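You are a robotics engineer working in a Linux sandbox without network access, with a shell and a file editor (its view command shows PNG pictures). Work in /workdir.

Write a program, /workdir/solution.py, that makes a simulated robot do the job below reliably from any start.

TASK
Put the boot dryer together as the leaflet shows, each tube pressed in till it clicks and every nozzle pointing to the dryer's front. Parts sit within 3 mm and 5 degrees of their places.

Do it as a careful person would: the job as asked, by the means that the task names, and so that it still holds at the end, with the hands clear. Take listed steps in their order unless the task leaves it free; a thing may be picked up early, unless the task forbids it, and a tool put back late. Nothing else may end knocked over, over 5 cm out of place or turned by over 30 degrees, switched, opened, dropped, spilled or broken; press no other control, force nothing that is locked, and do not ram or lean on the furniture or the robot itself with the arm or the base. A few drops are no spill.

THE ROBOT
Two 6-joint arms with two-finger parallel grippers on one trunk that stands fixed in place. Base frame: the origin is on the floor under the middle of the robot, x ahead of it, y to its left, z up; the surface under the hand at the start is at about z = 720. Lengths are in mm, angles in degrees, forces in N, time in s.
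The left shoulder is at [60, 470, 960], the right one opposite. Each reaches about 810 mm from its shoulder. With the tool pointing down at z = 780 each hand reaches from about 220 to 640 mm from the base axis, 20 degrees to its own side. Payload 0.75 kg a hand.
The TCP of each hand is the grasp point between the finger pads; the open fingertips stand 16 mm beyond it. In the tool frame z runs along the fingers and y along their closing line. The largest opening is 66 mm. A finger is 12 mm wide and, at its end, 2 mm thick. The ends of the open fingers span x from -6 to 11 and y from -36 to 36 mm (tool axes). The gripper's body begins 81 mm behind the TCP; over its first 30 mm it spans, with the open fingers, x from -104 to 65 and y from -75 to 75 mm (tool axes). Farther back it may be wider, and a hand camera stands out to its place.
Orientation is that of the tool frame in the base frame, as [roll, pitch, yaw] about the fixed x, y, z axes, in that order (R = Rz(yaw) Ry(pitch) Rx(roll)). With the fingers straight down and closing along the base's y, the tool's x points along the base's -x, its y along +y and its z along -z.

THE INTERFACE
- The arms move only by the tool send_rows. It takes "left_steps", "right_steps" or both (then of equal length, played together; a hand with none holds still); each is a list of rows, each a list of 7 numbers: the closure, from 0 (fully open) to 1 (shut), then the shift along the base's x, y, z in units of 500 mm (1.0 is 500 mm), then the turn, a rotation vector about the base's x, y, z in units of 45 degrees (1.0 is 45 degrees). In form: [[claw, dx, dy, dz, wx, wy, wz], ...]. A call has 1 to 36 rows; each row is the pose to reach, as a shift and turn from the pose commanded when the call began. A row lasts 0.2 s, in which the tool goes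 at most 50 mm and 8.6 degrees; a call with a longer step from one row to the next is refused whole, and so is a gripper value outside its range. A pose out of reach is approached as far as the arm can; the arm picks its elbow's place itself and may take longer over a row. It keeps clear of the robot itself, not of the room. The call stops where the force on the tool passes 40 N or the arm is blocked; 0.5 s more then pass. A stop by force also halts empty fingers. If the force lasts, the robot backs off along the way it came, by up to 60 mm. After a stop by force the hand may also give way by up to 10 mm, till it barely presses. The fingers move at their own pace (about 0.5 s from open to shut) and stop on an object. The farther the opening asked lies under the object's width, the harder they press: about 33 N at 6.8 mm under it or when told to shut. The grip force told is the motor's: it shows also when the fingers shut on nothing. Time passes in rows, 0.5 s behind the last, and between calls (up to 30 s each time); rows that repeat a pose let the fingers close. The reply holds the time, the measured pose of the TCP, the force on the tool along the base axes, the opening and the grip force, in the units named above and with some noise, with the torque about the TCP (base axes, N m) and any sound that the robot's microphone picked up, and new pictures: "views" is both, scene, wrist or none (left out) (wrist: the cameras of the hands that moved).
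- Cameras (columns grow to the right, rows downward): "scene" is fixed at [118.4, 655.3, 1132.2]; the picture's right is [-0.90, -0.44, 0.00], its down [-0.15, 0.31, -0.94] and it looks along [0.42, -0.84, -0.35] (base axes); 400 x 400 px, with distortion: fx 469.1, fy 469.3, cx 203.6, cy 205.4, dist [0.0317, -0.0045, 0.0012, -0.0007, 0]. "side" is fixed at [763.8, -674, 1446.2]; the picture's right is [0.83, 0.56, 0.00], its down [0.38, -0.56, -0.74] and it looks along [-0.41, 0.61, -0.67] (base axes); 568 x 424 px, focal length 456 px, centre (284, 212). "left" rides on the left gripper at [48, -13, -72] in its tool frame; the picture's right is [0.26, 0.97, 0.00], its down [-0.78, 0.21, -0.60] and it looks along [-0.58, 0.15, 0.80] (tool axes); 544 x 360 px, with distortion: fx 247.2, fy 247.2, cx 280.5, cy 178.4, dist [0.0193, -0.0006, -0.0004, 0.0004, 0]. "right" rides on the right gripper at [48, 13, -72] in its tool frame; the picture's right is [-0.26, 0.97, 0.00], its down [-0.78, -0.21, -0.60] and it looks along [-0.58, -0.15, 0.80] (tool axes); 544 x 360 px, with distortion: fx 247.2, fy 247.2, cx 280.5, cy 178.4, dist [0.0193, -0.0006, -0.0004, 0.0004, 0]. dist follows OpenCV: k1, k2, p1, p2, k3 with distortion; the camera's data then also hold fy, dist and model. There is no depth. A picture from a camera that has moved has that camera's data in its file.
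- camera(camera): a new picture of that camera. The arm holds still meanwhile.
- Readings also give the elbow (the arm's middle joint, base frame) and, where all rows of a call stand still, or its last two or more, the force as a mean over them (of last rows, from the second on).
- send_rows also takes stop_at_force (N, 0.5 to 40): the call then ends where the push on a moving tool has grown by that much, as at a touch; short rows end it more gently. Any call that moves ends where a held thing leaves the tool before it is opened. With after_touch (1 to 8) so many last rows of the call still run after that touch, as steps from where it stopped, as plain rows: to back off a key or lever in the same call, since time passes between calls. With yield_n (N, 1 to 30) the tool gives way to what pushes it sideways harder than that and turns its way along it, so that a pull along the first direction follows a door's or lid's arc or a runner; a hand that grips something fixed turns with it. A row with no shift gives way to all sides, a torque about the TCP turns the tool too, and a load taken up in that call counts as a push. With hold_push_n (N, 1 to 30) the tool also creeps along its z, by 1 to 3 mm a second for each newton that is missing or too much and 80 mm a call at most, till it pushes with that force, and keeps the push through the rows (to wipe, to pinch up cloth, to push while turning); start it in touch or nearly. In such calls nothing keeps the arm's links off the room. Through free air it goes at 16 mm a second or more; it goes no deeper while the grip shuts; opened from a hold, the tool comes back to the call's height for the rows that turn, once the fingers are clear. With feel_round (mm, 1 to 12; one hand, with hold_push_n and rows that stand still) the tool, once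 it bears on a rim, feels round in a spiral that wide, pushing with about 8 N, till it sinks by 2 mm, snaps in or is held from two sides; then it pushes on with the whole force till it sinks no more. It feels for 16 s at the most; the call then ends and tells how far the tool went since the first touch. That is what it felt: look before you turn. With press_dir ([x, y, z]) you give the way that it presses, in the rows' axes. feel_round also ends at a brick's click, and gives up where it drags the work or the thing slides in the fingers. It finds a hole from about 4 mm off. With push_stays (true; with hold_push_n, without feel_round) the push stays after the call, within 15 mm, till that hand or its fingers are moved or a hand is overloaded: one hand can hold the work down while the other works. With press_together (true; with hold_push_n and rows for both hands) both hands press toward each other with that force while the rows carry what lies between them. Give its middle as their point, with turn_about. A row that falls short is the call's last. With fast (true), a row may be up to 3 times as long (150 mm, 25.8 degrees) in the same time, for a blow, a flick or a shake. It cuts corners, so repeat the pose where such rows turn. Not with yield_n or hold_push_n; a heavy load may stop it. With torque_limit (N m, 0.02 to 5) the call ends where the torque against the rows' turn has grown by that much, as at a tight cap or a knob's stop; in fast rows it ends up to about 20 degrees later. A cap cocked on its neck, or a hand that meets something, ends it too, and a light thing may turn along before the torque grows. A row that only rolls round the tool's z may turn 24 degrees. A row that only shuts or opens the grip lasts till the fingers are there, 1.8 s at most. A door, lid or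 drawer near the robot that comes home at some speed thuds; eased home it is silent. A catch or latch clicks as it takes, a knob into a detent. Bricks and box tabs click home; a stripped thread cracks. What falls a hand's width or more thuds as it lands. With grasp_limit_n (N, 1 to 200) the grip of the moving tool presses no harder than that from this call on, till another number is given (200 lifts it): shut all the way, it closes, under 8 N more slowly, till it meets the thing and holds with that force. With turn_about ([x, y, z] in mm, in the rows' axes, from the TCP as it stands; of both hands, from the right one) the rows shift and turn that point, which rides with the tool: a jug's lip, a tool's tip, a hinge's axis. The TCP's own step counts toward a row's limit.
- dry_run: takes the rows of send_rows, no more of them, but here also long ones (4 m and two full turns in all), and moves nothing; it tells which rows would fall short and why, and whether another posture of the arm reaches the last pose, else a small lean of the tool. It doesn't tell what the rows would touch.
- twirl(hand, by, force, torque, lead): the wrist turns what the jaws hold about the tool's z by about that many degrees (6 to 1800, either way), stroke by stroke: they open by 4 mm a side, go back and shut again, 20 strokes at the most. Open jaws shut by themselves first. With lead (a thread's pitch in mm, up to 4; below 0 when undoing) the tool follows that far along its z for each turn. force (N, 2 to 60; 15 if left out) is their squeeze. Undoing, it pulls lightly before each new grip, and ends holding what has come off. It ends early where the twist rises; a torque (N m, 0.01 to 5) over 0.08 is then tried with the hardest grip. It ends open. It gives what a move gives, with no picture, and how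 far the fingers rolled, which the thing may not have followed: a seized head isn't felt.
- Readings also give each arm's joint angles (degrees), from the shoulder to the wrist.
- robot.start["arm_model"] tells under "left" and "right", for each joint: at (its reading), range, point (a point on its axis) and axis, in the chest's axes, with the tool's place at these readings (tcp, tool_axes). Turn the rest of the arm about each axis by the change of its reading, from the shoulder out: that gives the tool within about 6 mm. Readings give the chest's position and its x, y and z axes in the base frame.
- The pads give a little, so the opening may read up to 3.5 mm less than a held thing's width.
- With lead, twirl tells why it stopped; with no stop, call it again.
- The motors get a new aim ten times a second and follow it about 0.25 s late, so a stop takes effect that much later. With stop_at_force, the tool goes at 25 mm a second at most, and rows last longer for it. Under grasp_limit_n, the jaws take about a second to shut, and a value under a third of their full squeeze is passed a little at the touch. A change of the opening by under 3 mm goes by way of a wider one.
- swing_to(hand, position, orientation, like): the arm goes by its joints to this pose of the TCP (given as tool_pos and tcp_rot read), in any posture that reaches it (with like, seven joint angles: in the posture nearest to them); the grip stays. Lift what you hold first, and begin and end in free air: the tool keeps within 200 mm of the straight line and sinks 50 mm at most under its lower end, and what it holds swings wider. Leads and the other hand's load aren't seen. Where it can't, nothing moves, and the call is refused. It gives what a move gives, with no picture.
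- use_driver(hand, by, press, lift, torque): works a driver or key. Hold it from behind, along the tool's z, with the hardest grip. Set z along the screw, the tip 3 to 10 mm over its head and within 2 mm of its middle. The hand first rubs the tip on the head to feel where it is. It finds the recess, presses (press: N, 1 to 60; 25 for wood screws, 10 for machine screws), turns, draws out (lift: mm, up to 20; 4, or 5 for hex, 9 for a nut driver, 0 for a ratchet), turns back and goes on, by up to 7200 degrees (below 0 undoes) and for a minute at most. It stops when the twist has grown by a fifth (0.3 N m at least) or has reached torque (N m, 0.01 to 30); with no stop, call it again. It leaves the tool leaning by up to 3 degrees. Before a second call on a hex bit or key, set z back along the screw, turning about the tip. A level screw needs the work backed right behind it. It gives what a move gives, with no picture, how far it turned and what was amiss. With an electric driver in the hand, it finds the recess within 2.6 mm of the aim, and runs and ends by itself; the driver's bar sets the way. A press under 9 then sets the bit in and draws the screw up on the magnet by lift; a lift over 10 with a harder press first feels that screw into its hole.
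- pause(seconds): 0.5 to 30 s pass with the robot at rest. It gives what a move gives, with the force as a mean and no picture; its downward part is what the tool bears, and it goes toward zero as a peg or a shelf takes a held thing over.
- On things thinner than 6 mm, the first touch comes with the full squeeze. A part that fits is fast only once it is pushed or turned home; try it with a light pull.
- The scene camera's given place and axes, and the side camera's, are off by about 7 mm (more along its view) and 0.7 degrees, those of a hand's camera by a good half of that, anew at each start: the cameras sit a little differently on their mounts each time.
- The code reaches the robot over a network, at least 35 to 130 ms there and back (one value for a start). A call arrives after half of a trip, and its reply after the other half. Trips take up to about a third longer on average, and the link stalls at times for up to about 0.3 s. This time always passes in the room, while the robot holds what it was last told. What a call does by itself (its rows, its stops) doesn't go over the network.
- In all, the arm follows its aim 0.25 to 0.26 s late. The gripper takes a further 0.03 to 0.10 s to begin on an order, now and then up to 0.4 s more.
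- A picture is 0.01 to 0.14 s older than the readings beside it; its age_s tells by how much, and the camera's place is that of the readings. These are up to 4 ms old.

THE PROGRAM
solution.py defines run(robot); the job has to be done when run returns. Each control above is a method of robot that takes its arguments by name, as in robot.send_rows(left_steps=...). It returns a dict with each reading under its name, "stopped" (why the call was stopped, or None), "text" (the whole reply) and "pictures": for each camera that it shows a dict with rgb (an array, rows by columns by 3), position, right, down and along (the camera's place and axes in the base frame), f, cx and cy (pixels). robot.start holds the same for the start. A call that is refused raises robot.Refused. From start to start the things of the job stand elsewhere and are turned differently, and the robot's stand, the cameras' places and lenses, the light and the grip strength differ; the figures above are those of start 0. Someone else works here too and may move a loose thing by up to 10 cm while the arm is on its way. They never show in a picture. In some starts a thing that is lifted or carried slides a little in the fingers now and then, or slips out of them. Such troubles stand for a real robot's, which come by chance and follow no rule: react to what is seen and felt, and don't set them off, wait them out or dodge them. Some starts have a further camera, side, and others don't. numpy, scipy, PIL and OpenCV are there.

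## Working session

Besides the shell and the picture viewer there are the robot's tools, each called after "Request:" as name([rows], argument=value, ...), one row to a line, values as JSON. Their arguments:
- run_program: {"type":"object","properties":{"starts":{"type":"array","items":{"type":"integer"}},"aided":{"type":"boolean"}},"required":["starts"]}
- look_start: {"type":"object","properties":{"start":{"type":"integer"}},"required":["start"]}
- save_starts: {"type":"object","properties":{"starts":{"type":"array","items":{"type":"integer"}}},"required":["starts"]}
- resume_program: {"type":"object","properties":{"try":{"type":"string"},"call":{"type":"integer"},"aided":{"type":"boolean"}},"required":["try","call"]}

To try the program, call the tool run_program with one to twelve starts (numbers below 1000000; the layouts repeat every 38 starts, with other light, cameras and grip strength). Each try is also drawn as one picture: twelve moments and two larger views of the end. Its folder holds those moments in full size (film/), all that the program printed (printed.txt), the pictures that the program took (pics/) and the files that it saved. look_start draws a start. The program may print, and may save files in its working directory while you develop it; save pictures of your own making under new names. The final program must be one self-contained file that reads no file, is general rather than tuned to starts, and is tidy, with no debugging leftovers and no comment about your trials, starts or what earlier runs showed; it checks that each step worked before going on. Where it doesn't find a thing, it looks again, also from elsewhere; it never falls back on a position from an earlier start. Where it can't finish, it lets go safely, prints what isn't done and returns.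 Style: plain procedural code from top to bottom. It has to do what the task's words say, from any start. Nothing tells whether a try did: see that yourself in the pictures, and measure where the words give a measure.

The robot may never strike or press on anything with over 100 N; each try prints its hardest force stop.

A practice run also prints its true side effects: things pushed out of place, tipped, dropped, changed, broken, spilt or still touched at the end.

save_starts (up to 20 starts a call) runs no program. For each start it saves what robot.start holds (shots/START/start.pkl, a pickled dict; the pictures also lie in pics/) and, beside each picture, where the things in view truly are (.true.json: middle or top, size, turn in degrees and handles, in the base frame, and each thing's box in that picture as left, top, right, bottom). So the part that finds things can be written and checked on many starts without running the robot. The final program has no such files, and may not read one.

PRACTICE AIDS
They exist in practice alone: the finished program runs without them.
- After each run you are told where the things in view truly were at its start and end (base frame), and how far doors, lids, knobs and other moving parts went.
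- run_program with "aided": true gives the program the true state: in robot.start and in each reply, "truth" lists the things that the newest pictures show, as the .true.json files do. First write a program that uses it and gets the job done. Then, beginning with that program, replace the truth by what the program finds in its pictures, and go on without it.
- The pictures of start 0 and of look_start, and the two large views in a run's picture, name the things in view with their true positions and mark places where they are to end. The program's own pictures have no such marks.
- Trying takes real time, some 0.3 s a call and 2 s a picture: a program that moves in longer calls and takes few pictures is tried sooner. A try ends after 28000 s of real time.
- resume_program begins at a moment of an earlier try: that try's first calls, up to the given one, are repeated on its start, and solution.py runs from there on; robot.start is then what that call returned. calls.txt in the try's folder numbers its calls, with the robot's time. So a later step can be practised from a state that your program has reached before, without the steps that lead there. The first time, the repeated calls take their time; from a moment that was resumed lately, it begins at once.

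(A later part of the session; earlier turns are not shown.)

```bash
cd /workdir; cat src/c_vision.py
```

```text
# ---------------------------------------------------------------- pictures and the edges in them

NEAR, FAR = 15, 5000        # the depths between which a camera shows things
EDGE_SHIFT = 1.4            # in log brightness an edge lies toward its dark side, by this many pixels times its slope


def camera_pose(picture):
    axes = np.array([picture["right"], picture["down"], picture["along"]]).T
    return frame(Rotation.from_matrix(axes).as_matrix(), picture["position"])


def make_view(picture):
    """The picture without distortion, how far each pixel sees, and the slopes of its log brightness and colour."""
    lens = np.array([[picture["f"], 0, picture["cx"]], [0, picture.get("fy", picture["f"]), picture["cy"]], [0, 0, 1]])
    rows, columns = picture["rgb"].shape[:2]
    u, v = cv2.initUndistortRectifyMap(lens, np.array(picture.get("dist", np.zeros(5)), float), None, lens,
                                       (columns, rows), cv2.CV_32FC1)
    rgb = cv2.remap(np.ascontiguousarray(picture["rgb"]), u, v, cv2.INTER_CUBIC, borderMode=cv2.BORDER_REPLICATE)
    level = cv2.GaussianBlur(np.log(rgb.astype(np.float32) + 20), (0, 0), 0.7)
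    mixed = cv2.transform(level, np.sqrt(3) * (np.eye(3) - 2 / 9))
    outside = (u < 3) | (v < 3) | (u > columns - 4) | (v > rows - 4)
    return dict(rgb=rgb, lens=lens, level=level, sight=np.where(outside, 0, FAR).astype(np.float32),
                slopes=[cv2.Scharr(mixed, -1, 1, 0) / 32, cv2.Scharr(mixed, -1, 0, 1) / 32], maps={})


def project(view, points):
    return points[..., :2] / np.maximum(points[..., 2:], 1) * np.diag(view["lens"])[:2] + view["lens"][:2, 2]


def pixel_index(view, pixels):
    rows, columns = view["sight"].shape
    return np.clip(pixels[..., 1] + 0.5, 0, rows - 1).astype(int), np.clip(pixels[..., 0] + 0.5, 0, columns - 1).astype(int)


def mask_fingers(view, hand):
    """Cuts the sight of a hand's camera short where its fingers are, slice by slice."""
    depth = np.full_like(view["sight"], FAR)
    rings = np.array([finger_rings(read_opening(hand), back) for back in range(16, -69, -4)])[:, :, -1]
    for corners in place(ARMS[hand]["mount"], np.concatenate([rings[:-1], rings[1:]], 2).reshape(-1, 8, 3)):
        cv2.fillConvexPoly(depth, cv2.convexHull(project(view, corners).round().astype(np.int32)), corners[:, 2].min())
    view["sight"] = np.minimum(view["sight"], cv2.erode(depth, np.ones((9, 9))))


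def outline(view, mesh, pose, gap=3.0):
    """Points every few pixels along a mesh's silhouette and creases; pose is in the camera's frame."""
    points, normals, edges = place(pose, mesh["points"]), mesh["normals"] @ pose[:3, :3].T, mesh["edges"]
    facing = (normals * points[mesh["faces"]].mean(1)).sum(1) < 0
    one, other = facing[edges[:, 2]], facing[edges[:, 3]]
    k = np.flatnonzero((one != other) | (mesh["sharp"] & (one | other)))
    length = norm(np.cross(unit(points[edges[k, 0]]), unit(points[edges[k, 1]])), axis=1) * view["lens"][0, 0]
    count = np.diff(np.floor(np.r_[0, np.cumsum(length / gap)])).astype(int)
    share = (np.arange(count.sum()) - np.repeat(np.cumsum(count) - count, count) + 0.5) / np.repeat(count, count)
    k = np.repeat(k, count)
    a, b = points[edges[k, 0]], points[edges[k, 1]]
    at, out = a + (b - a) * share[:, None], unit(normals[edges[k, 2]] + normals[edges[k, 3]])
    along = np.where(mesh["sharp"][k, None], b - a, np.cross(out, at))
    across = np.cross(at, along)
    across *= np.sign((across * out).sum(1))[:, None]
    return dict(at=at, along=unit(along), out=out, across=unit(across[:, :2]), rim=(one != other)[k])


def subset(line, keep):
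    return {key: values[keep] for key, values in line.items()}


def in_sight(view, points):
    return (points[..., 2] > NEAR) & (points[..., 2] < view["sight"][pixel_index(view, project(view, points))])


def hidden_by(points, mesh, pose):
    """Which of the points (camera frame) lie behind a face of the mesh."""
    corners, normals = place(pose, mesh["points"]), mesh["normals"] @ pose[:3, :3].T
    faces = corners[mesh["faces"]]
    offsets = (normals * faces.mean(1)).sum(1)
    faces, normals, offsets = faces[offsets < 0], normals[offsets < 0], offsets[offsets < 0]
    towards = unit(corners.mean(0))
    cone = (unit(corners) @ towards).min()
    near = np.flatnonzero(unit(points) @ towards > (cone - 1e-3 if cone > 0 else -1))
    rays = unit(points[near]).astype(np.float32)
    through = np.ones((len(near), len(faces)), bool)
    for side in range(4):
        through &= rays @ np.cross(faces[:, side - 1], faces[:, side]).T.astype(np.float32) <= 0
    ray, face = np.nonzero(through)
    depth = offsets[face] / np.minimum((rays[ray] * normals[face]).sum(1), -1e-6)
    hidden = np.zeros(len(points), bool)
    hidden[near[ray[depth < norm(points[near[ray]], axis=1) - 1.5]]] = True
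    return hidden


def in_picture(view, kind, pose):
    """Whether any of a thing, with this pose in the camera's frame, may lie within the picture's bounds."""
    points = place(pose, MESH[kind]["points"]) @ view["lens"].T
    bounds = np.array(view["sight"].shape[::-1]) * points[:, 2:]
    return (points[:, :2] > 0).any(0).all() and (points[:, :2] < bounds).any(0).all() and points[:, 2].max() > NEAR


def seen_outlines(view, shapes, others=()):
    """The parts of the outlines of shapes, (kind, pose in the camera's frame), that nothing hides."""
    lines = [outline(view, MESH[kind], pose) for kind, pose in shapes]
    lines = [subset(line, in_sight(view, line["at"])) for line in lines]
    points = np.vstack([line["at"] + 0.4 * line["out"] for line in lines])
    hidden = np.zeros(len(points), bool)
    for kind, pose in [*shapes, *others]:
        if in_picture(view, kind, pose):
            hidden |= hidden_by(points, MESH[kind], pose)
    parts = np.split(hidden, np.cumsum([len(line["at"]) for line in lines])[:-1])
    return [subset(line, ~part) for line, part in zip(lines, parts)]


def slope_products(slope_u, slope_v):
    return [np.einsum("...k,...k", a, b) for a, b in ((slope_u, slope_u), (slope_u, slope_v), (slope_v, slope_v))]


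def edge_strength(products, u, v):
    """How clearly an edge runs square to the direction (u, v)."""
    uu, uv, vv = products
    square = u * u * uu + 2 * u * v * uv + v * v * vv
    return np.maximum(np.sqrt(np.abs(square)) - 1.5 * np.sqrt(np.abs(uu + vv - square)), 0)


def match_edges(view, line, reach):
    """For each outline point: how many pixels farther out the likeliest edge lies, and how likely it is."""
    if not len(line["at"]):
        return np.zeros(0), np.zeros(0)
    steps = np.arange(-np.ceil(2.5 * max(reach, 1)), np.ceil(2.5 * max(reach, 1)) + 0.1, 0.5)
    pixels = (project(view, line["at"])[:, None] + line["across"][:, None] * steps[:, None]).astype(np.float32)
    slopes = [cv2.remap(slope, pixels, None, cv2.INTER_LINEAR) for slope in view["slopes"]]
    strength = edge_strength(slope_products(*slopes), *line["across"].T[..., None])
    before, here, after = strength[:, :-2], strength[:, 1:-1], strength[:, 2:]
    peak = (here >= before) & (here > after) & (line["at"][:, 2:] < view["sight"][pixel_index(view, pixels[:, 1:-1])])
    offset = np.where(peak, steps[1:-1] + 0.25 * (before - after) / np.minimum(before - 2 * here + after, -1e-9), 0)
    weight = peak * here ** 2 / (here ** 2 + 0.02 ** 2) * np.exp(-0.5 * (offset / reach) ** 2)
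    best = np.arange(len(weight)), weight.argmax(1)
    brighter = sum(slope[:, 1:-1][best].mean(1) * across for slope, across in zip(slopes, line["across"].T))
    return offset[best] + EDGE_SHIFT * brighter, weight[best]


def edge_maps(view, blur):
    """For eight directions, how near a pixel is to such an edge, less the clutter round it."""
    if blur not in view["maps"]:
        maps, products, free = [], slope_products(*view["slopes"]), view["sight"] == FAR
        for angle in np.arange(8) * 22.5:
            strength = edge_strength(products, *about_z(angle)[:2, 0].tolist()) * free
            near = cv2.dilate(strength ** 2 / (strength ** 2 + 0.03 ** 2), np.ones((2 * blur - 1, 2 * blur - 1)))
            clutter = cv2.blur(cv2.blur(near, (14 * blur + 1,) * 2), (14 * blur + 1,) * 2)
            maps.append((cv2.GaussianBlur(near, (0, 0), blur) - clutter) * free)
        view["maps"][blur] = np.array(maps)
    return view["maps"][blur]


def edge_scores(view, points, along, blur):
    """How well each of many guesses at an outline (guesses, points, 3; camera frame) lies on edges."""
    (x, y, z), (dx, dy, dz) = (np.moveaxis(vectors.astype(np.float32), -1, 0) for vectors in (points, along))
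    direction = np.rint(np.arctan2(z * dx - x * dz, y * dz - z * dy) * (8 / np.pi)).astype(int) & 7
    return (edge_maps(view, blur)[(direction, *pixel_index(view, project(view, points)))] * (z > NEAR)).sum(-1)


def pixel_motion(view, line, pose):
    """How far each outline point moves outward in the picture with a twist of pose in its own frame."""
    at, across = line["at"], line["across"]
    gain = np.c_[across, -(across * at[:, :2]).sum(1) / at[:, 2]] * view["lens"][0, 0] / at[:, 2:]
    return np.c_[gain @ pose[:3, :3], np.radians(np.cross(at - pose[:3, 3], gain)) @ pose[:3, :3]]


def likeliest_twist(view, line, pose, doubt):
    """Of many twists of pose drawn from its uncertainty, the one that lays the outline best on edges.

    Each round draws more narrowly round the best twists of the round before.
    """
    if len(line["at"]) < 10:
        return np.zeros(6)
    line, random = subset(line, slice(None, None, len(line["at"]) // 200 + 1)), np.random.default_rng(0)
    rounds = [(5000, 1.2, 5), (2500, 0.3, 3), (2500, 0.15, 2)] if blur_in_pixels(view, line, pose, doubt) > 8 else [(2500, 1.2, 2)]
    best = np.zeros((1, 6))
    for count, width, blur in rounds:
        draws = best[np.arange(count) % len(best)] + width * random.normal(size=(count, 6)) * np.linspace(0, 1.5, count)[:, None] ** 0.4
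        twists = draws @ np.linalg.cholesky(doubt).T
        turns = (pose[:3, :3] @ turn(twists[:, 3:]) @ pose[:3, :3].T).transpose(0, 2, 1)
        points = (line["at"] - pose[:3, 3]) @ turns + place(pose, twists[:, :3])[:, None]
        best = draws[np.argsort(0.3 * (draws ** 2).sum(1) - edge_scores(view, points, line["along"] @ turns, blur))[:20]]
    return np.linalg.cholesky(doubt) @ best[0]


def blur_in_pixels(view, line, pose, doubt):
    motion = pixel_motion(view, line, pose)
    return np.sqrt(((motion @ doubt) * motion).sum(1).mean()) if len(motion) else 0.0


def gather(lines):
    return {key: np.concatenate([line[key] for line in lines]) for key in lines[0]}


# ---------------------------------------------------------------- fitting the models to a picture

EDGE_WEIGHT = 0.3       # what one matched edge point tells, in 1 / pixel ** 2
FAIR_MATCH = 0.42       # the share of a thing's outline that lies on edges if the thing is really there
POSE_NOISE = spread(0.4, 0.4, 0.4, 0.12, 0.12, 0.12)        # what the calibration can't explain
DRIFT = spread(0.12, 0.12, 0.06, 0.03, 0.03, 0.06)          # how far a thing may shift between two pictures


def calibrate_mount(hand, view):
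    """Finds where the camera sits on the hand from the edges of the open fingers."""
    mesh = join([loft(rings) for rings in finger_rings(read_opening(hand), -40)])
    given = ARMS[hand]["mount"]

    def silhouette(pose):
        line = outline(view, mesh, pose)
        return subset(line, line["rim"] & in_sight(view, line["at"]))

    line = silhouette(given)
    shifts = grid(np.arange(-8, 8.1), np.arange(-8, 8.1), np.arange(-16, 16.1, 1.5))
    pixels, grey = project(view, line["at"] + shifts[:, None]), view["level"].mean(2)
    inside, outside = (grey[pixel_index(view, pixels + step * line["across"])] for step in (-2.5, 2.5))
    mount = shifted(given, shifts[np.clip(outside - inside, -0.5, 0.5).sum(1).argmax()])
    prior = inv(spread(4, 4, 4, 0.3, 0.3, 0.3))
    for reach in (4, 3, 2, 1.5, 1, 1):
        line = silhouette(mount)
        offset, weight = match_edges(view, line, reach)
        motion, off = pixel_motion(view, line, mount), untwist(inv(given) @ mount)
        weighted = motion.T * weight * EDGE_WEIGHT
        mount = mount @ twist(np.linalg.solve(weighted @ motion + prior, weighted @ offset - prior @ off))
    return mount, weight.mean()


def calibration_gain(hand):
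    """How the tool's pose, in its own frame, changes with each number of the calibration."""
    error, tool = ARMS[hand]["error"], true_tool(hand)
    columns = []
    for k in range(len(error)):
        error[k] += 0.01
        columns.append(untwist(inv(tool) @ true_tool(hand)) / 0.01)
        error[k] -= 0.01
    return np.array(columns).T


def fit_view(view, tool, tool_doubt, things):
    """Fits the tool's pose and the things' poses to the picture together, each held by its uncertainty.

    Returns the twists found (the tool's first), their covariance, and for each thing how well its
    outline matches and how many points of it were in sight.
    """
    mount = view["mount"]
    doubts = [tool_doubt] + [thing["doubt"] for thing in things]
    carried = [thing is view["holds"] for thing in things]
    twists = np.zeros((len(doubts), 6))

    def lay_out():
        camera = mount @ inv(tool @ twist(twists[0]))
        poses = [(mount @ thing["grip"] if held else camera @ thing["pose"]) @ twist(six)
                 for thing, held, six in zip(things, carried, twists[1:])]
        return poses, seen_outlines(view, [(thing["kind"], pose) for thing, pose in zip(things, poses)])

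    poses, lines = lay_out()
    steady = [line for line, held, pose, thing in zip(lines, carried, poses, things)
              if not held and blur_in_pixels(view, line, pose, thing["doubt"]) < 4]
    blur = blur_in_pixels(view, gather(steady), mount, tool_doubt)
    if blur > 3:
        twists[0] = untwist(inv(twist(likeliest_twist(view, gather(steady), mount, tool_doubt))))
        poses, lines = lay_out()
    for k, (line, pose, thing) in enumerate(zip(lines, poses, things), 1):
        own = blur_in_pixels(view, line, pose, thing["doubt"])
        if own > 3:
            twists[k] = likeliest_twist(view, line, pose, thing["doubt"])
        blur = max(blur, own)
    prior = np.zeros((twists.size, twists.size))
    for k, doubt in enumerate(doubts):
        prior[6 * k:6 * k + 6, 6 * k:6 * k + 6] = inv(doubt)
    for reach in (5, 4, 3, 2.5, 2, 1.5, 1.2, 1)[0 if blur > 3 else 3:]:
        poses, lines = lay_out()
        known, pull, quality = prior.copy(), -prior @ twists.ravel(), []
        for k, (line, pose, held) in enumerate(zip(lines, poses, carried), 1):
            offset, weight = match_edges(view, line, reach)
            motion = np.c_[pixel_motion(view, line, mount) * (held - 1), pixel_motion(view, line, pose)]
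            index = np.r_[0:6, 6 * k:6 * k + 6]
            weighted = motion.T * weight * EDGE_WEIGHT
            known[np.ix_(index, index)] += weighted @ motion
            pull[index] += weighted @ offset
            quality.append((weight.mean() if len(weight) else 0.0, len(weight)))
        twists += np.linalg.solve(known, pull).reshape(-1, 6)
    return twists, inv(known), quality


def hand_view(hand, picture):
    view = make_view(picture)
    mask_fingers(view, hand)
    view.update(hand=hand, mount=ARMS[hand]["mount"], holds=ARMS[hand]["holds"])
    return view


def known_things(hand=None):
    """The things whose places are known, with what this hand holds."""
    return [thing for thing in THINGS if thing["state"] not in ("held", "lost") or (hand and thing is ARMS[hand]["holds"])]


def learn_from(view):
    """Improves the hand's calibration and the poses of the things in sight, and notes how they match."""
    hand = view["hand"]
    arm, gain, things = ARMS[hand], calibration_gain(hand), known_things(hand)
    tool, tool_doubt = true_tool(hand), gain @ arm["doubt"] @ gain.T + POSE_NOISE
    twists, doubt, quality = fit_view(view, tool, tool_doubt, things)
    standing = np.array([pair for pair, thing in zip(quality, things) if thing is not arm["holds"]])
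    view["sure"] = standing.prod(1).sum() >= FAIR_MATCH * standing[:, 1].sum()
    view["tool"] = tool @ twist(twists[0] * view["sure"])
    view["camera"] = view["mount"] @ inv(view["tool"])
    if view["sure"]:
        kalman = arm["doubt"] @ gain.T @ inv(tool_doubt)
        arm["error"] += kalman @ twists[0]
        arm["looks"] += 1
        arm["doubt"] = arm["doubt"] - kalman @ (tool_doubt - doubt[:6, :6]) @ kalman.T + ARM_DOUBT * 0.2 ** arm["looks"]
    for k, (thing, (match, count)) in enumerate(zip(things, quality), 1):
        thing["match"], thing["count"] = match, count
        if thing["kind"] != "board" and match > FAIR_MATCH:
            key = "grip" if thing is arm["holds"] else "pose"
            thing[key] = thing[key] @ twist(twists[k])
            thing["doubt"] = doubt[6 * k:6 * k + 6, 6 * k:6 * k + 6] + DRIFT
    return view


def look(hand):
    """Takes a picture with the hand's camera and learns from it; the first ones, far off the guess, are fitted twice."""
    view = learn_from(hand_view(hand, note(NOW["robot"].camera(camera=hand))["pictures"][hand]))
    return learn_from(view) if ARMS[hand]["looks"] < 4 else view


def refit(view, thing, doubt):
    """Fits a thing to the picture anew with more freedom, and keeps that fit if it matches better."""
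    before = dict(thing)
    thing["doubt"] = doubt
    learn_from(view)
    if thing["match"] < before["match"] + 0.04:
        thing.update(before)
```

```bash
cd /workdir; cat src/d_room.py src/e_motion.py
```

```text
# ---------------------------------------------------------------- keeping clear of things

TIGHT, ROOMY = 8, 22        # the least gap allowed between the hand and a thing, and a comfortable one


def post(low, high, radius, middle=(0, 0), half=(0, 0)):
    """An upright solid, as its pose, half sizes and radius: a box whose sides are swollen by the radius."""
    return frame(at=(*middle, (low + high) / 2)), np.array([*half, (high - low) / 2]), radius


def horn_solid(one, other):
    along, thick = other[0] - one[0], norm(one[1])
    axes = np.array([np.cross((0, 1, 0), unit(along)), (0, 1, 0), unit(along)]).T
    return frame(axes, one[0] + along / 2), np.array([0, other[2, 1] - thick, norm(along) / 2 + 2]), thick


SOLIDS = {kind: [post(0, length, RADIUS)] for kind, length in TUBE_LENGTH.items()}
SOLIDS.update({kind: [post(0, 32, RADIUS)] + [horn_solid(*SECTIONS[kind][[a, b]]) for a, b in ((2, 6), (6, 9), (9, 12))]
               for kind in NOZZLE_BEND})
SOLIDS["base"] = [post(0, BASE_TOP, 7, half=np.subtract(BASE_HALF, 7))]
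SOLIDS["base"] += [post(0, SOCKET_TOP, 21, at) for pair in SOCKETS.values() for at in pair]
SOLIDS["board"] = [post(-200, -MAT_OVER_TABLE, 0, half=(900, 1200)), post(-200, 0, 0, MAT_MIDDLE, MAT_HALF)]
SOLIDS["board"] += [post(-20, HOLDER_TOP, 0, at, (HOLDER_HALF, HOLDER_HALF)) for at in HOLDERS]
SOLIDS["board"] += [post(-20, 20, 11, at) for at in PEGS]
LEAFLET = frame(about_y(36), (128, 0, 0)) @ frame(at=(50, 0, 160)), np.array([50, 330, 162]), 0
PALM = np.array([[(-32, 30), (-76, 76), (-105, -80)],       # in the tool's frame: the fingers' rail,
                 [(-22, 22), (45, 74), (-74, -73)], [(-22, 22), (-74, -45), (-74, -73)],        # its two ends,
                 [(42, 66), (-24, 24), (-94, -71)],         # the camera
                 [(-118, -30), (-24, 24), (-140, -93)]])    # and the bracket opposite
PALM_BALLS = np.vstack([grid(*[np.linspace(a, b, (b - a + 63) // 32 - (b - a < 2)) for a, b in box], [0]) for box in PALM])
ROBOT = [post(773, 833, 0, half=(175, 615))] + [post(833, 1000, 95, shoulder(hand)[:2]) for hand in SIDE]


def solids_of(thing):
    return [(thing["pose"] @ pose, half, radius) for pose, half, radius in SOLIDS[thing["kind"]]]


def room_solids(without=None):
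    solids = [LEAFLET] + [(NOW["stand"] @ pose, half, radius) for pose, half, radius in ROBOT]
    return solids + [solid for thing in known_things() if thing is not without for solid in solids_of(thing)]


def solid_gap(points, half, radius):
    """The distance of points, in a solid's frame, from that solid; below zero inside it."""
    x, y, z = np.moveaxis(np.abs(points) - half, -1, 0)
    side = np.sqrt(np.maximum(x, 0) ** 2 + np.maximum(y, 0) ** 2) + np.minimum(np.maximum(x, y), 0) - radius
    return np.sqrt(np.maximum(side, 0) ** 2 + np.maximum(z, 0) ** 2) + np.minimum(np.maximum(side, z), 0)


def gaps(poses, balls, solids, enough=40.0):
    """For each pose of a body made of balls (x, y, z, radius), its least gap to the solids."""
    middle = balls[:, :3].mean(0, keepdims=True)
    size = (norm(balls[:, :3] - middle, axis=1) + balls[:, 3]).max()
    least = np.full(len(poses), enough)
    for pose, half, radius in solids:
        inside = inv(pose) @ poses
        near = solid_gap(place(inside, middle)[:, 0], half, radius) - size < least
        least[near] = np.minimum(least[near], (solid_gap(place(inside[near], balls[:, :3]), half, radius) - balls[:, 3]).min(1))
    return least


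def finger_balls(opening):
    """The fingers' edges; their tips may come nearer to things than the rest of the hand."""
    corners = np.vstack([rings[-1] for back in (16, 5, -8, -24, -40, -56) for rings in finger_rings(opening, back)])
    return np.c_[corners, np.interp(corners[:, 2], (-40, 0), (-3, -TIGHT))]


def part_balls(kind, pose=np.eye(4), above=0):
    sections = SECTIONS[kind][SECTIONS[kind][:, 0, 2] > above]
    return np.c_[place(pose, sections[:, 0]), sections[:, 2, 1]]


def clearance(hand, q, solids, opening=66, load=None):
    """For each set of joint readings, the least gap of the arm and its load to the solids and to itself."""
    forearm, tool = arm_foot(hand) @ chain(hand, q + ARMS[hand]["error"][:6])[1], true_tool(hand, q)
    balls = [PALM_BALLS, finger_balls(opening)] + ([part_balls(load["kind"], load["grip"])] if load else [])
    return np.min([gaps(tool, np.vstack(balls + [grid([0], [0], (-135, -165, -200), [40])]), solids),
                   gaps(forearm, grid([0], [0], np.linspace(0, 270, 9), [40]), solids),
                   gaps(inv(forearm) @ tool, np.vstack(balls), [post(0, FOREARM - 30, 25)])], axis=0)

# ---------------------------------------------------------------- moving

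PARKED = np.array([0.0, -35, 110, 0, 90, 0])
LIFTS = np.array([(0, -up, fold * up, 0, 0, 0) for up in (0, 6, 12, 20, 30, 45) for fold in (0, 0.5, 1) if up or not fold])
HIGH = 230          # a hand at this height passes over all loose parts, wherever they stand


def send(hand, rows, **options):
    rows = [[ARMS[hand]["claw"], *(row[:3] / 500).tolist(), *(row[3:] / 45).tolist()] for row in rows]
    return note(NOW["robot"].send_rows(**{hand + "_steps": rows}, **options))


def set_claw(hand, claw):
    ARMS[hand]["claw"] = float(claw)
    send(hand, [np.zeros(6)] * 3)


def shortened(rows):
    """The rows, with any step that a row may not take cut down to what it may."""
    done = [np.zeros(6)]
    for row in rows:
        step = row - done[-1]
        done.append(done[-1] + step / max(1, norm(step[:3]) / 48, norm(step[3:]) / 8.2))
    return done[1:]


def follow(hand, corners, pace=1.0):
    """Leads the joints through these readings, aiming each ahead by the band in which friction holds it.

    Returns whether the arm went all the way.
    """
    arm, path = ARMS[hand], []
    for a, b in zip([read_joints(hand), *corners], corners):
        probes = chain(hand, np.linspace(a, b, 5))[3]
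        steps = 4 * np.array([difference(*pair) for pair in zip(probes[1:], probes)])
        size = max(norm(steps[:, :3], axis=1).max() / 30, norm(steps[:, 3:], axis=1).max() / 6, np.abs(b - a).max() / 9)
        path += list(np.linspace(a, b, int(size / pace) + 2)[1:])
    for first in range(0, len(path), 34):
        start, slack, rows = read_tool(hand), arm["slack"], []
        q = begun = read_joints(hand)
        behind = jacobian(hand, q) @ slack
        for step in path[first:first + 34]:
            band = dead_band(hand, step)
            slack = np.clip(slack + 10 * (step - q), -band, band)
            q = step
            rows.append(difference(chain(hand, q)[3], start) + jacobian(hand, q) @ slack - behind)
        reply = send(hand, shortened(rows + rows[-1:]))
        stuck = np.abs(read_joints(hand) - begun) < 0.1
        arm["slack"] = np.clip(slack + stuck * (q - read_joints(hand)), -band, band)
        if reply["stopped"]:
            return False
    return True


def go_straight(hand, goal, pace=1.0):
    """Leads the tool along a straight line; returns False where the arm can't do that or is stopped."""
    start = true_tool(hand)
    way = difference(goal, start)
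    shares = np.linspace(0, 1, int(max(norm(way[:3]) / 12, norm(way[3:]) / 4)) + 2)
    path = true_posture(hand, np.array([moved(start, way * share) for share in shares]))
    if joint_room(path).min() < min(joint_room(path[0]), 0) - 3 or np.abs(np.diff(path, axis=0)).max() > 50:
        return False
    return follow(hand, path[1:], pace)


def settle(hand, goal, within):
    """Goes straight to a pose of the tool and corrects till it is there; returns whether it came near."""
    for _ in range(4):
        off = difference(goal, true_tool(hand))
        if max(norm(off[:3]), norm(off[3:])) < within:
            break
        if not go_straight(hand, goal, 0.6):
            return False
    return norm(difference(goal, true_tool(hand))[:3]) < within + 4


def way_cost(hand, a, b, solids, least):
    """The length of the joints' straight way from a to b, the more the nearer it passes to things."""
    length = (np.abs(b - a) * (1, 1, 0.8, 0.3, 0.45, 0.2)).max()
    gap = clearance(hand, np.linspace(a, b, int(length / 1.2) + 2), solids, read_opening(hand), ARMS[hand]["holds"])
    return np.inf if gap.min() < least else length * (1 + 30 * ((1 - gap / 40) ** 3).mean())


def clear_way(hand, end):
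    """Joint readings that lead up, across and down to the end without touching anything, or None."""
    start, solids, load = read_joints(hand), room_solids(), ARMS[hand]["holds"]
    least = min(TIGHT, clearance(hand, np.array([start, end]), solids, read_opening(hand), load).min() - 2)
    low_way = load or norm(difference(true_tool(hand, end), true_tool(hand))[:3]) < 60
    choices = []
    for q in (start, end):
        vias = [via for via in q + LIFTS if joint_room(via) >= min(0, joint_room(q))]
        choices.append([(way_cost(hand, q, via, solids, least) + (0 if low_way else max(HIGH - true_tool(hand, via)[2, 3], 0)), via)
                        for via in vias])
    best, way = np.inf, None
    for cost, a, b in sorted(((up + down, a, b) for up, a in choices[0] for down, b in choices[1]), key=lambda pair: pair[0]):
        if cost + abs(b[0] - a[0]) < best:
            cost += way_cost(hand, a, b, solids, least)
            if cost < best:
                best, way = cost, [a, b, end]
    return way


def park(hand):
    if np.abs(read_joints(hand) - PARKED).max() < 5:
        return True
    way = clear_way(hand, PARKED)
    return way is not None and follow(hand, way)


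def travel(hand, goal):
    """Parks the other arm and brings the tool round everything to a pose; returns whether it got there."""
    end = true_posture(hand, goal)
    way = clear_way(hand, end) if joint_room(end) > 0 else None
    if way is None or not park(other_hand(hand)) or not follow(hand, way[:2]):
        return False
    if np.abs(way[1] - end).max() > 1:
        look(hand)
    end = true_posture(hand, goal)
    return joint_room(end) > -3 and follow(hand, [end])
```

```bash
cd /workdir; cat src/f_plan.py src/g_find.py
```

```text
# ---------------------------------------------------------------- choosing how to take a part and where to set it

YAWS = np.arange(0, 360, 10)
STAND_OFF, RAISE = 65, 40           # how far the hand backs off a part, and lifts it out of its seat
REGRIP = 5                          # the cost of setting a part down and taking it anew


def pointing(azimuth, tilt, at, depth=6):
    """The tool's pose with a point between its pads and its fingers tilted from straight down toward an azimuth."""
    return frame(about_z(azimuth) @ about_y(180 - tilt), at) @ frame(at=(-3, 0, -depth))


def finger_gap(points, opening):
    """The distance of points in the tool's frame from the fingers, apart from their pads."""
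    x, y, z = np.moveaxis(points, -1, 0)
    y = np.abs(y) - opening / 2
    return np.max([np.abs(x + 1) - np.interp(z, (-40, 16), (27, 9)), np.interp(z, (-72, -40, 16), (6.5, 4.6, 0)) - y,
                   y - np.interp(z, (-40, 16), (27, 2)), 5 * (z + 8)], axis=0)


def grips_on(kind):
    """Poses of the tool in a part's frame (styles, azimuths, 4, 4) and what speaks against each.

    A good grip is low, touches the part with the pads alone, and lets the camera see its foot.
    """
    heights, depths = (np.arange(36, TUBE_LENGTH[kind] - 10, 14), [6]) if kind in TUBE_LENGTH else ((24.5, 28), (6, 10))
    styles = grid(heights, np.arange(0, 91, 10), depths)
    tools = np.vstack([pointing(YAWS, tilt, height * UP, depth) for height, tilt, depth in styles])
    skin = place(inv(tools), np.vstack([ring(section) for section in SECTIONS[kind]]))
    palm = np.min([solid_gap(skin - box.mean(1), np.ptp(box, axis=1) / 2, 0).min(1) for box in PALM], axis=0)
    fingers = np.minimum(finger_gap(skin, 2 * RADIUS), finger_gap(skin, 66) - 1).min(1)
    sight = gaps(tools, np.linspace((48, 0, -72, 0), (24, 0, -30, 0), 5), SOLIDS[kind])
    lens = norm(skin - (48, 0, -72), axis=-1).min(1)
    cost = np.where((palm < 4) | (fingers < 0) | (lens < 25), np.inf, 2 * np.maximum(1 - palm / 14, 0) + np.maximum(1 - fingers / 1.5, 0))
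    cost += np.clip(2 - sight / 5, 0, 5) + np.clip((place(inv(tools), [-4 * UP])[:, 0, 0] - 30) / 20, 0, 1.5)
    cost = cost.reshape(len(styles), -1) + styles[:, :1] / 60 + (styles[:, 2:] - 6) / 10
    usable = np.isfinite(cost).any(1)
    return tools.reshape(len(styles), -1, 4, 4)[usable], cost[usable]


GRIPS = {kind: grips_on(kind) for kind in SECTIONS}


def pose_costs(hand, tools, solids, opening=66, load=None):
    """What speaks against each pose of the tool: joints near their limits and things near the hand."""
    q = true_posture(hand, tools)
    room = np.minimum(q - JOINT_LOW, JOINT_HIGH - q)
    cost = np.where(room.min(1) < 3, np.inf, 3 * (np.maximum(1 - room / (15, 12, 40, 25, 28, 25), 0) ** 2).sum(1))
    reached = np.isfinite(cost)
    gap = clearance(hand, q[reached], solids, opening, load)
    cost[reached] += np.where(gap < TIGHT, np.inf, 3 * np.maximum(1 - gap / ROOMY, 0) ** 2)
    return cost


def work_costs(hand, tools, solids):
    """What speaks against taking or leaving a part at each pose, with the ways in from behind and from above."""
    flat = tools.reshape(-1, 4, 4)
    cost = pose_costs(hand, flat, solids)
    for way, opening in ((backed(flat, STAND_OFF), 66), (shifted(flat, RAISE * UP), 2 * RADIUS), (backed(flat, STAND_OFF / 2), 66)):
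        fine = np.isfinite(cost)
        cost[fine] += 0.4 * pose_costs(hand, way[fine], solids, opening)
    return cost.reshape(tools.shape[:-2])


def grip_costs(kind, pose, solids):
    return np.array([work_costs(hand, pose @ GRIPS[kind][0], solids) for hand in SIDE])


def seat_pose(seat):
    """Where a part's foot is when it sits there. A seat is the thing it is on, a point on that, and its depth."""
    return frame(about_z(heading(THINGS[1]["pose"][:3, 0])), place(seat["on"]["pose"], seat["at"]))


def socket_seat(at):
    return dict(on=THINGS[1], at=(*at, SOCKET_TOP - SPIGOT), depth=SPIGOT, clicks=True)


def tube_seat(tube):
    return dict(on=tube, at=(0, 0, TUBE_LENGTH[tube["kind"]] - SPIGOT), depth=SPIGOT, clicks=False)


def spare_seats(kind):
    """Where a part can be set down to be taken anew: tubes in front of the base, nozzles in holders."""
    if kind in TUBE_LENGTH:
        return [dict(on=THINGS[0], at=(-135, y, 0), depth=0, clicks=False) for y in (-120, -60, 0, 60, 120)]
    return [dict(on=THINGS[0], at=(*at, 2), depth=HOLDER_TOP - 2, clicks=False) for at in HOLDERS]


def turned_poses(seat):
    return seat_pose(seat) @ frame(about_z(YAWS))


def finishing_costs(part, seats):
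    """What it costs to bring the part to the first seat: from each seat and yaw, and held in each grip."""
    kind, solids = part["kind"], room_solids(part)
    own = np.array([np.where(gaps(turned_poses(seat), part_balls(kind, above=44), solids) < 4, np.inf, 0) for seat in seats])
    tables = [grip_costs(kind, seat_pose(seat), solids) if np.isfinite(free).any() else np.full((2, *GRIPS[kind][1].shape), np.inf)
              for seat, free in zip(seats, own)]
    tables = np.array([[np.roll(table, -k, -1) for k in range(len(YAWS))] for table in tables])
    standing = np.full(own.shape, np.inf)
    standing[0, :len(YAWS) if kind in TUBE_LENGTH else 1] = 0
    for _ in range(3):
        held = (tables + (standing + own)[..., None, None, None]).min((0, 1)) + GRIPS[kind][1]
        standing = np.minimum(standing, (tables + held).min((2, 3, 4)) + REGRIP)
    return standing + own, held


def plan_move(part, goal):
    """The cheapest first grip on the way to the goal, with the seats where the part may be set down next."""
    kind = part["kind"]
    taking = grip_costs(kind, part["pose"], room_solids(part))
    taking += np.random.default_rng(part["failures"]).random(taking.shape) * min(part["failures"], 3)
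    for seats in ([goal], [goal] + [seat for seat in spare_seats(kind) if norm(seat_pose(seat) - seat_pose(goal)) > 1]):
        standing, held = finishing_costs(part, seats)
        total = taking + held
        if total.min() < REGRIP + 3:
            break
    hand, style, azimuth = np.unravel_index(total.argmin(), total.shape)
    return dict(cost=total.min(), part=part, hand=list(SIDE)[hand], tool=GRIPS[kind][0][style, azimuth], seats=seats, standing=standing)


def choose_seat(hand, plan):
    """The seat and yaw that suit the part as it now lies in the hand, or None."""
    tools = np.array([turned_poses(seat) for seat in plan["seats"]]) @ inv(plan["part"]["grip"])
    cost = plan["standing"] + work_costs(hand, tools, room_solids())
    seat, yaw = np.unravel_index(cost.argmin(), cost.shape)
    return (plan["seats"][seat], YAWS[yaw]) if np.isfinite(cost.min()) else None

# ---------------------------------------------------------------- finding the board and the parts

TABLE_HEIGHT = 720
MESH["board and base"] = join([MESH["board"], MESH["base"]])
LYING = {"long": [about_y(90)], "short": [about_y(90)],
         "orange": [about((1, 0, 0), 90), about((1, 0, 0), -90), about_y(-65)],
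         "teal": [about((1, 0, 0), 90), about((1, 0, 0), -90), about_y(-73)]}
SPOTS = [(0, 270, -75), (0, 270, -15), (0, -270, 75), (0, -270, 15), (-120, 130, -40), (-120, -130, 40), (0, 0, 0),
         (-130, 330, -40), (-130, -330, 40), (90, 130, -20), (90, -130, 20), (0, 430, 0), (0, -430, 0)]     # x, y, azimuth


def shift_scores(view, kind, pose, shifts, blur, count=70):
    """How well a thing's outline lies on a picture's edges, for each of many shifts of its pose."""
    pose = view["camera"] @ pose
    line = outline(view, MESH[kind], pose, 4.0)
    line = subset(line, ~hidden_by(line["at"] + 0.4 * line["out"], MESH[kind], pose))
    some = subset(line, slice(None, None, len(line["at"]) // count + 1))
    points = some["at"] + (shifts @ view["camera"][:3, :3].T)[:, None]
    return edge_scores(view, points, some["along"], blur) / max(len(some["at"]), 1)


def fit_pose(views, kind, pose, doubt, others=()):
    """Fits one thing to pictures whose cameras are known. Returns its pose and each picture's match and size."""
    start, prior = pose, inv(doubt)
    for reach in (4, 3, 2, 1.5, 1.2, 1):
        known, pull, quality = prior.copy(), -prior @ untwist(inv(start) @ pose), []
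        for view in views:
            seen = view["camera"] @ pose
            line, = seen_outlines(view, [(kind, seen)], [(thing["kind"], view["camera"] @ thing["pose"]) for thing in others])
            offset, weight = match_edges(view, line, reach)
            motion = pixel_motion(view, line, seen)
            known += (motion.T * weight * EDGE_WEIGHT) @ motion
            pull += (motion.T * weight * EDGE_WEIGHT) @ offset
            quality.append((weight.sum(), len(weight)))
        pose = pose @ twist(np.linalg.solve(known, pull))
    return pose, np.array(quality)


def board_in(picture):
    """The board's pose in the robot's frame as one picture shows it, and how well it matches there."""
    view = dict(make_view(picture), camera=inv(camera_pose(picture)))
    shifts = grid(np.arange(-70, 71, 7), np.arange(-70, 71, 7), [0])
    guesses = [frame(about_z(yaw), (x, y, TABLE_HEIGHT + MAT_OVER_TABLE))
               for x, y, yaw in grid((330, 470, 610), (-210, -70, 70, 210), np.arange(-30, 31, 3))]
    scores = np.array([shift_scores(view, "board and base", pose, shifts, 3, 250) for pose in guesses])
    fits = [fit_pose([view], "board and base", shifted(guesses[k], shifts[scores[k].argmax()]), spread(12, 12, 8, 1, 1, 2))
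            for k in np.argsort(-scores.max(1))[:5]]
    pose, ((matched, count),) = max(fits, key=lambda fit: fit[1][0, 0] / (fit[1][0, 1] + 100))
    return pose, matched / (count + 100)


def find_board():
    """Finds the board with one camera after another, then again with the hands raised; returns whether it did."""
    pictures = NOW["reply"]["pictures"]
    for swivel in (None, 30, 55):
        if swivel:
            for hand in SIDE:
                follow(hand, [np.r_[read_joints(hand)[0], PARKED[1:]], PARKED])
            follow("right", [PARKED + (swivel, 15, 0, 0, -15, 0)])
            pictures = {name: note(NOW["robot"].camera(camera=name))["pictures"][name] for name in pictures}
        for name in [name for name in ("side", "scene", "right", "left") if name in pictures]:
            pose, match = board_in(pictures[name])
            if match > 0.45:
                NOW["stand"] = inv(frame(about_z(heading(pose[:3, 0])), (*pose[:2, 3], TABLE_HEIGHT + MAT_OVER_TABLE)))
                return True
    return False


def colour_share(view, kind, points):
    """How many of these points (..., points, 3) show a nozzle's colour; tubes and base have none to go by."""
    red, green, blue = np.moveaxis(view["level"][pixel_index(view, project(view, points @ view["camera"][:3, :3].T + view["camera"][:3, 3]))], -1, 0)
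    shown = (red - green > 0.36) & (green - blue > 0.3) if kind == "orange" else (green - red > 0.4) & (np.abs(green - blue) < 0.25)
    return shown.mean(-1) if kind in NOZZLE_BEND else np.ones(shown.shape[:-1])


def floor_height(points):
    on_mat = (np.abs(points[:, :2] - MAT_MIDDLE) < np.add(MAT_HALF, 5)).all(1)
    on_base = (np.abs(place(inv(THINGS[1]["pose"]), points)[:, :2]) < BASE_HALF).all(1) & (THINGS[1]["state"] != "lost")
    return np.where(on_base, BASE_TOP, np.where(on_mat, 0, -MAT_OVER_TABLE))


def seated_guesses(kind):
    """Pairs of a pose and shifts of it, for the places that are made for a thing: pegs, sockets, holders, tubes."""
    if kind in NOZZLE_BEND:
        poses = [seat_pose(seat) @ frame(about_z(yaw)) for seat in spare_seats(kind) for yaw in range(0, 360, 15)]
    elif kind in TUBE_LENGTH:
        poses = [frame(at=(*at, 0)) for at in PEGS] + [seat_pose(socket_seat(at)) for at in SOCKETS[kind]]
    else:
        poses = [np.eye(4)]
    return [(pose, np.zeros((1, 3))) for pose in poses]


def loose_guesses(kind, views):
    """Pairs of a pose and shifts of it, for every way in which a thing may stand or lie where these pictures look."""
    if kind == "base":
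        shifts = grid(np.arange(-60, 61, 5), np.arange(-60, 61, 5), [0])
        return [(frame(about_z(yaw), (x, y, 0)), shifts) for x, y, yaw in grid((-60, 60), (-60, 60), np.arange(-45, 46, 3))]
    yaws = range(0, 360, 15 if kind in NOZZLE_BEND else 8)
    turns = [about_z(yaw) @ lying for lying in LYING[kind] for yaw in yaws]
    turns += [about_z(yaw) for yaw in (yaws if kind in NOZZLE_BEND else [0])]
    guesses = []
    for cell in grid(np.arange(-200, 141, 110), np.arange(-440, 441, 110), [0]):
        spots = cell + grid(np.arange(-55, 55, 5), np.arange(-55, 55, 5), [0.0])
        spots[:, 2] = floor_height(spots)
        middles = spots[:, None] + [20 * UP, 40 * UP]
        spots = spots[np.sum([colour_share(view, kind, middles) * in_sight(view, place(view["camera"], spots + 20 * UP))
                              for view in views], axis=0) > 0]
        for rotation in turns if len(spots) else []:
            middle, low = rotation @ SECTIONS[kind][:, 0].mean(0), (MESH[kind]["points"] @ rotation[2]).min()
            guesses.append((frame(rotation, spots.mean(0) - [*middle[:2], low]), spots - spots.mean(0)))
    return guesses


def unexplained(view):
    """The view without the edges that belong to known things."""
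    free = np.ones(view["sight"].shape, np.uint8)
    for line in seen_outlines(view, [(thing["kind"], view["camera"] @ thing["pose"]) for thing in known_things()]):
        free[pixel_index(view, project(view, line["at"]))] = 0
    return dict(view, maps={}, sight=view["sight"] * cv2.erode(free, np.ones((5, 5))))


def core_of(kind):
    """Points along the middle of a thing."""
    return SECTIONS[kind][1::2, 0] if kind in SECTIONS else np.zeros((1, 3))


def stands_free(kind, pose):
    solids = [solid for thing in known_things()[1:] for solid in solids_of(thing)]
    return kind == "base" or gaps(pose[None], np.c_[core_of(kind), np.full(len(core_of(kind)), 8)], solids)[0] > 0


def fit_guesses(views, masked, kind, guesses):
    """Fits the most promising guesses, no more than three at one place; returns each one's match, kind and pose."""
    core, ranked, finds = core_of(kind), [], []
    for pose, shifts in guesses:
        points = place(pose, core) + shifts[:, None]
        scores = np.zeros(len(shifts))
        for view in [view for view in masked if in_sight(view, place(view["camera"], points.reshape(-1, 3))).any()]:
            scores += shift_scores(view, kind, pose, shifts, 2) + 0.5 * colour_share(view, kind, points) * (kind in NOZZLE_BEND)
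        ranked.append((scores.max(), shifted(pose, shifts[scores.argmax()])))
    for _, pose in sorted(ranked, key=lambda pair: -pair[0])[:80]:
        near = sum(norm(place(pose, core).mean(0) - place(other, core).mean(0)) < 40 for _, _, other in finds)
        if near < 3 and len(finds) < 8 and stands_free(kind, pose):
            pose, quality = fit_pose(views, kind, pose, loose_doubt(kind, 4), known_things())
            colour = max(colour_share(view, kind, place(pose, core)) for view in views)
            finds.append((quality[:, 0].sum() / (quality[:, 1].sum() + 15) * min(1, 2 * colour), kind, pose))
    return finds


def loose_doubt(kind, size):
    """The uncertainty of a thing's pose that is known to about so many mm; the base stays flat on the mat."""
    return size ** 2 * (spread(1, 1, 0.05, 0.025, 0.025, 0.4) if kind == "base" else spread(1, 1, 0.6, 1, 1, 2))


def lost_things(*kinds):
    return [thing for thing in THINGS if thing["state"] == "lost" and (thing["kind"] in kinds or not kinds)]


def find_lost(views, anywhere):
    """Seeks the lost things in these pictures, in their usual places or anywhere, and takes the surest first."""
    for group in (["base"], NOZZLE_BEND, TUBE_LENGTH):
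        masked = [unexplained(view) for view in views] if lost_things(*group) else []
        finds = [find for kind in group if lost_things(kind)
                 for find in fit_guesses(views, masked, kind, loose_guesses(kind, views) if anywhere else seated_guesses(kind))]
        for match, kind, pose in sorted(finds, key=lambda find: -find[0] * (1.15 if find[1] == "long" else 1)):
            if match > 0.5 and lost_things(kind) and stands_free(kind, pose):
                found = lost_things(kind)[0]
                for part in THINGS:
                    if kind == "base" and part["state"] in ("fast", "fitted"):
                        part["pose"] = pose @ inv(found["pose"]) @ part["pose"]
                found.update(pose=pose, state="loose", doubt=loose_doubt(kind, 1.5))


def look_over(spot, azimuth, distance=330):
    """Takes a picture of a point from above, with whichever hand does that best; returns the view or None."""
    options = []
    for hand, tilt in [(hand, tilt) for hand in SIDE for tilt in (0, 15, 30, 45)]:
        tools = pointing(YAWS, tilt, spot) @ frame(at=distance * about_y(-20)[:, 2] * -1 + (-45, 0, 78))
        costs = pose_costs(hand, tools, room_solids(), load=ARMS[hand]["holds"]) + tilt / 15 + np.abs(wrapped(YAWS - azimuth)) / 30
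        options.append((costs.min() + 2 * (spot[1] * SIDE[hand] > 0) + 20 * bool(ARMS[hand]["holds"]), hand, tools[costs.argmin()]))
    cost, hand, tool = min(options, key=lambda option: option[0])
    return look(hand) if np.isfinite(cost) and travel(hand, tool) else None


def survey(spots, least):
    """Looks over one spot after another, at least so many, till nothing is lost; returns whether that is so."""
    views = []
    for count, (x, y, azimuth) in enumerate(spots, 1):
        view = look_over(np.array([x, y, 30.0]), azimuth)
        views += [view] if view else []
        if views and count >= least:
            find_lost(views[-4:], anywhere=False)
            find_lost(views[-least:], anywhere=True)
            if not lost_things():
                return True
    return False


def seek_lost():
    """Looks for what is lost, first round the place where it was last seen."""
    x, y, _ = lost_things()[0]["pose"][:3, 3]
    azimuth = heading(np.array([x, y]) - place(NOW["stand"], shoulder("left" if y > 0 else "right"))[:2])
    return survey([(x, y, azimuth - 35), (x, y, azimuth + 35)] + sorted(SPOTS, key=lambda spot: np.hypot(spot[0] - x, spot[1] - y)), 2)
```

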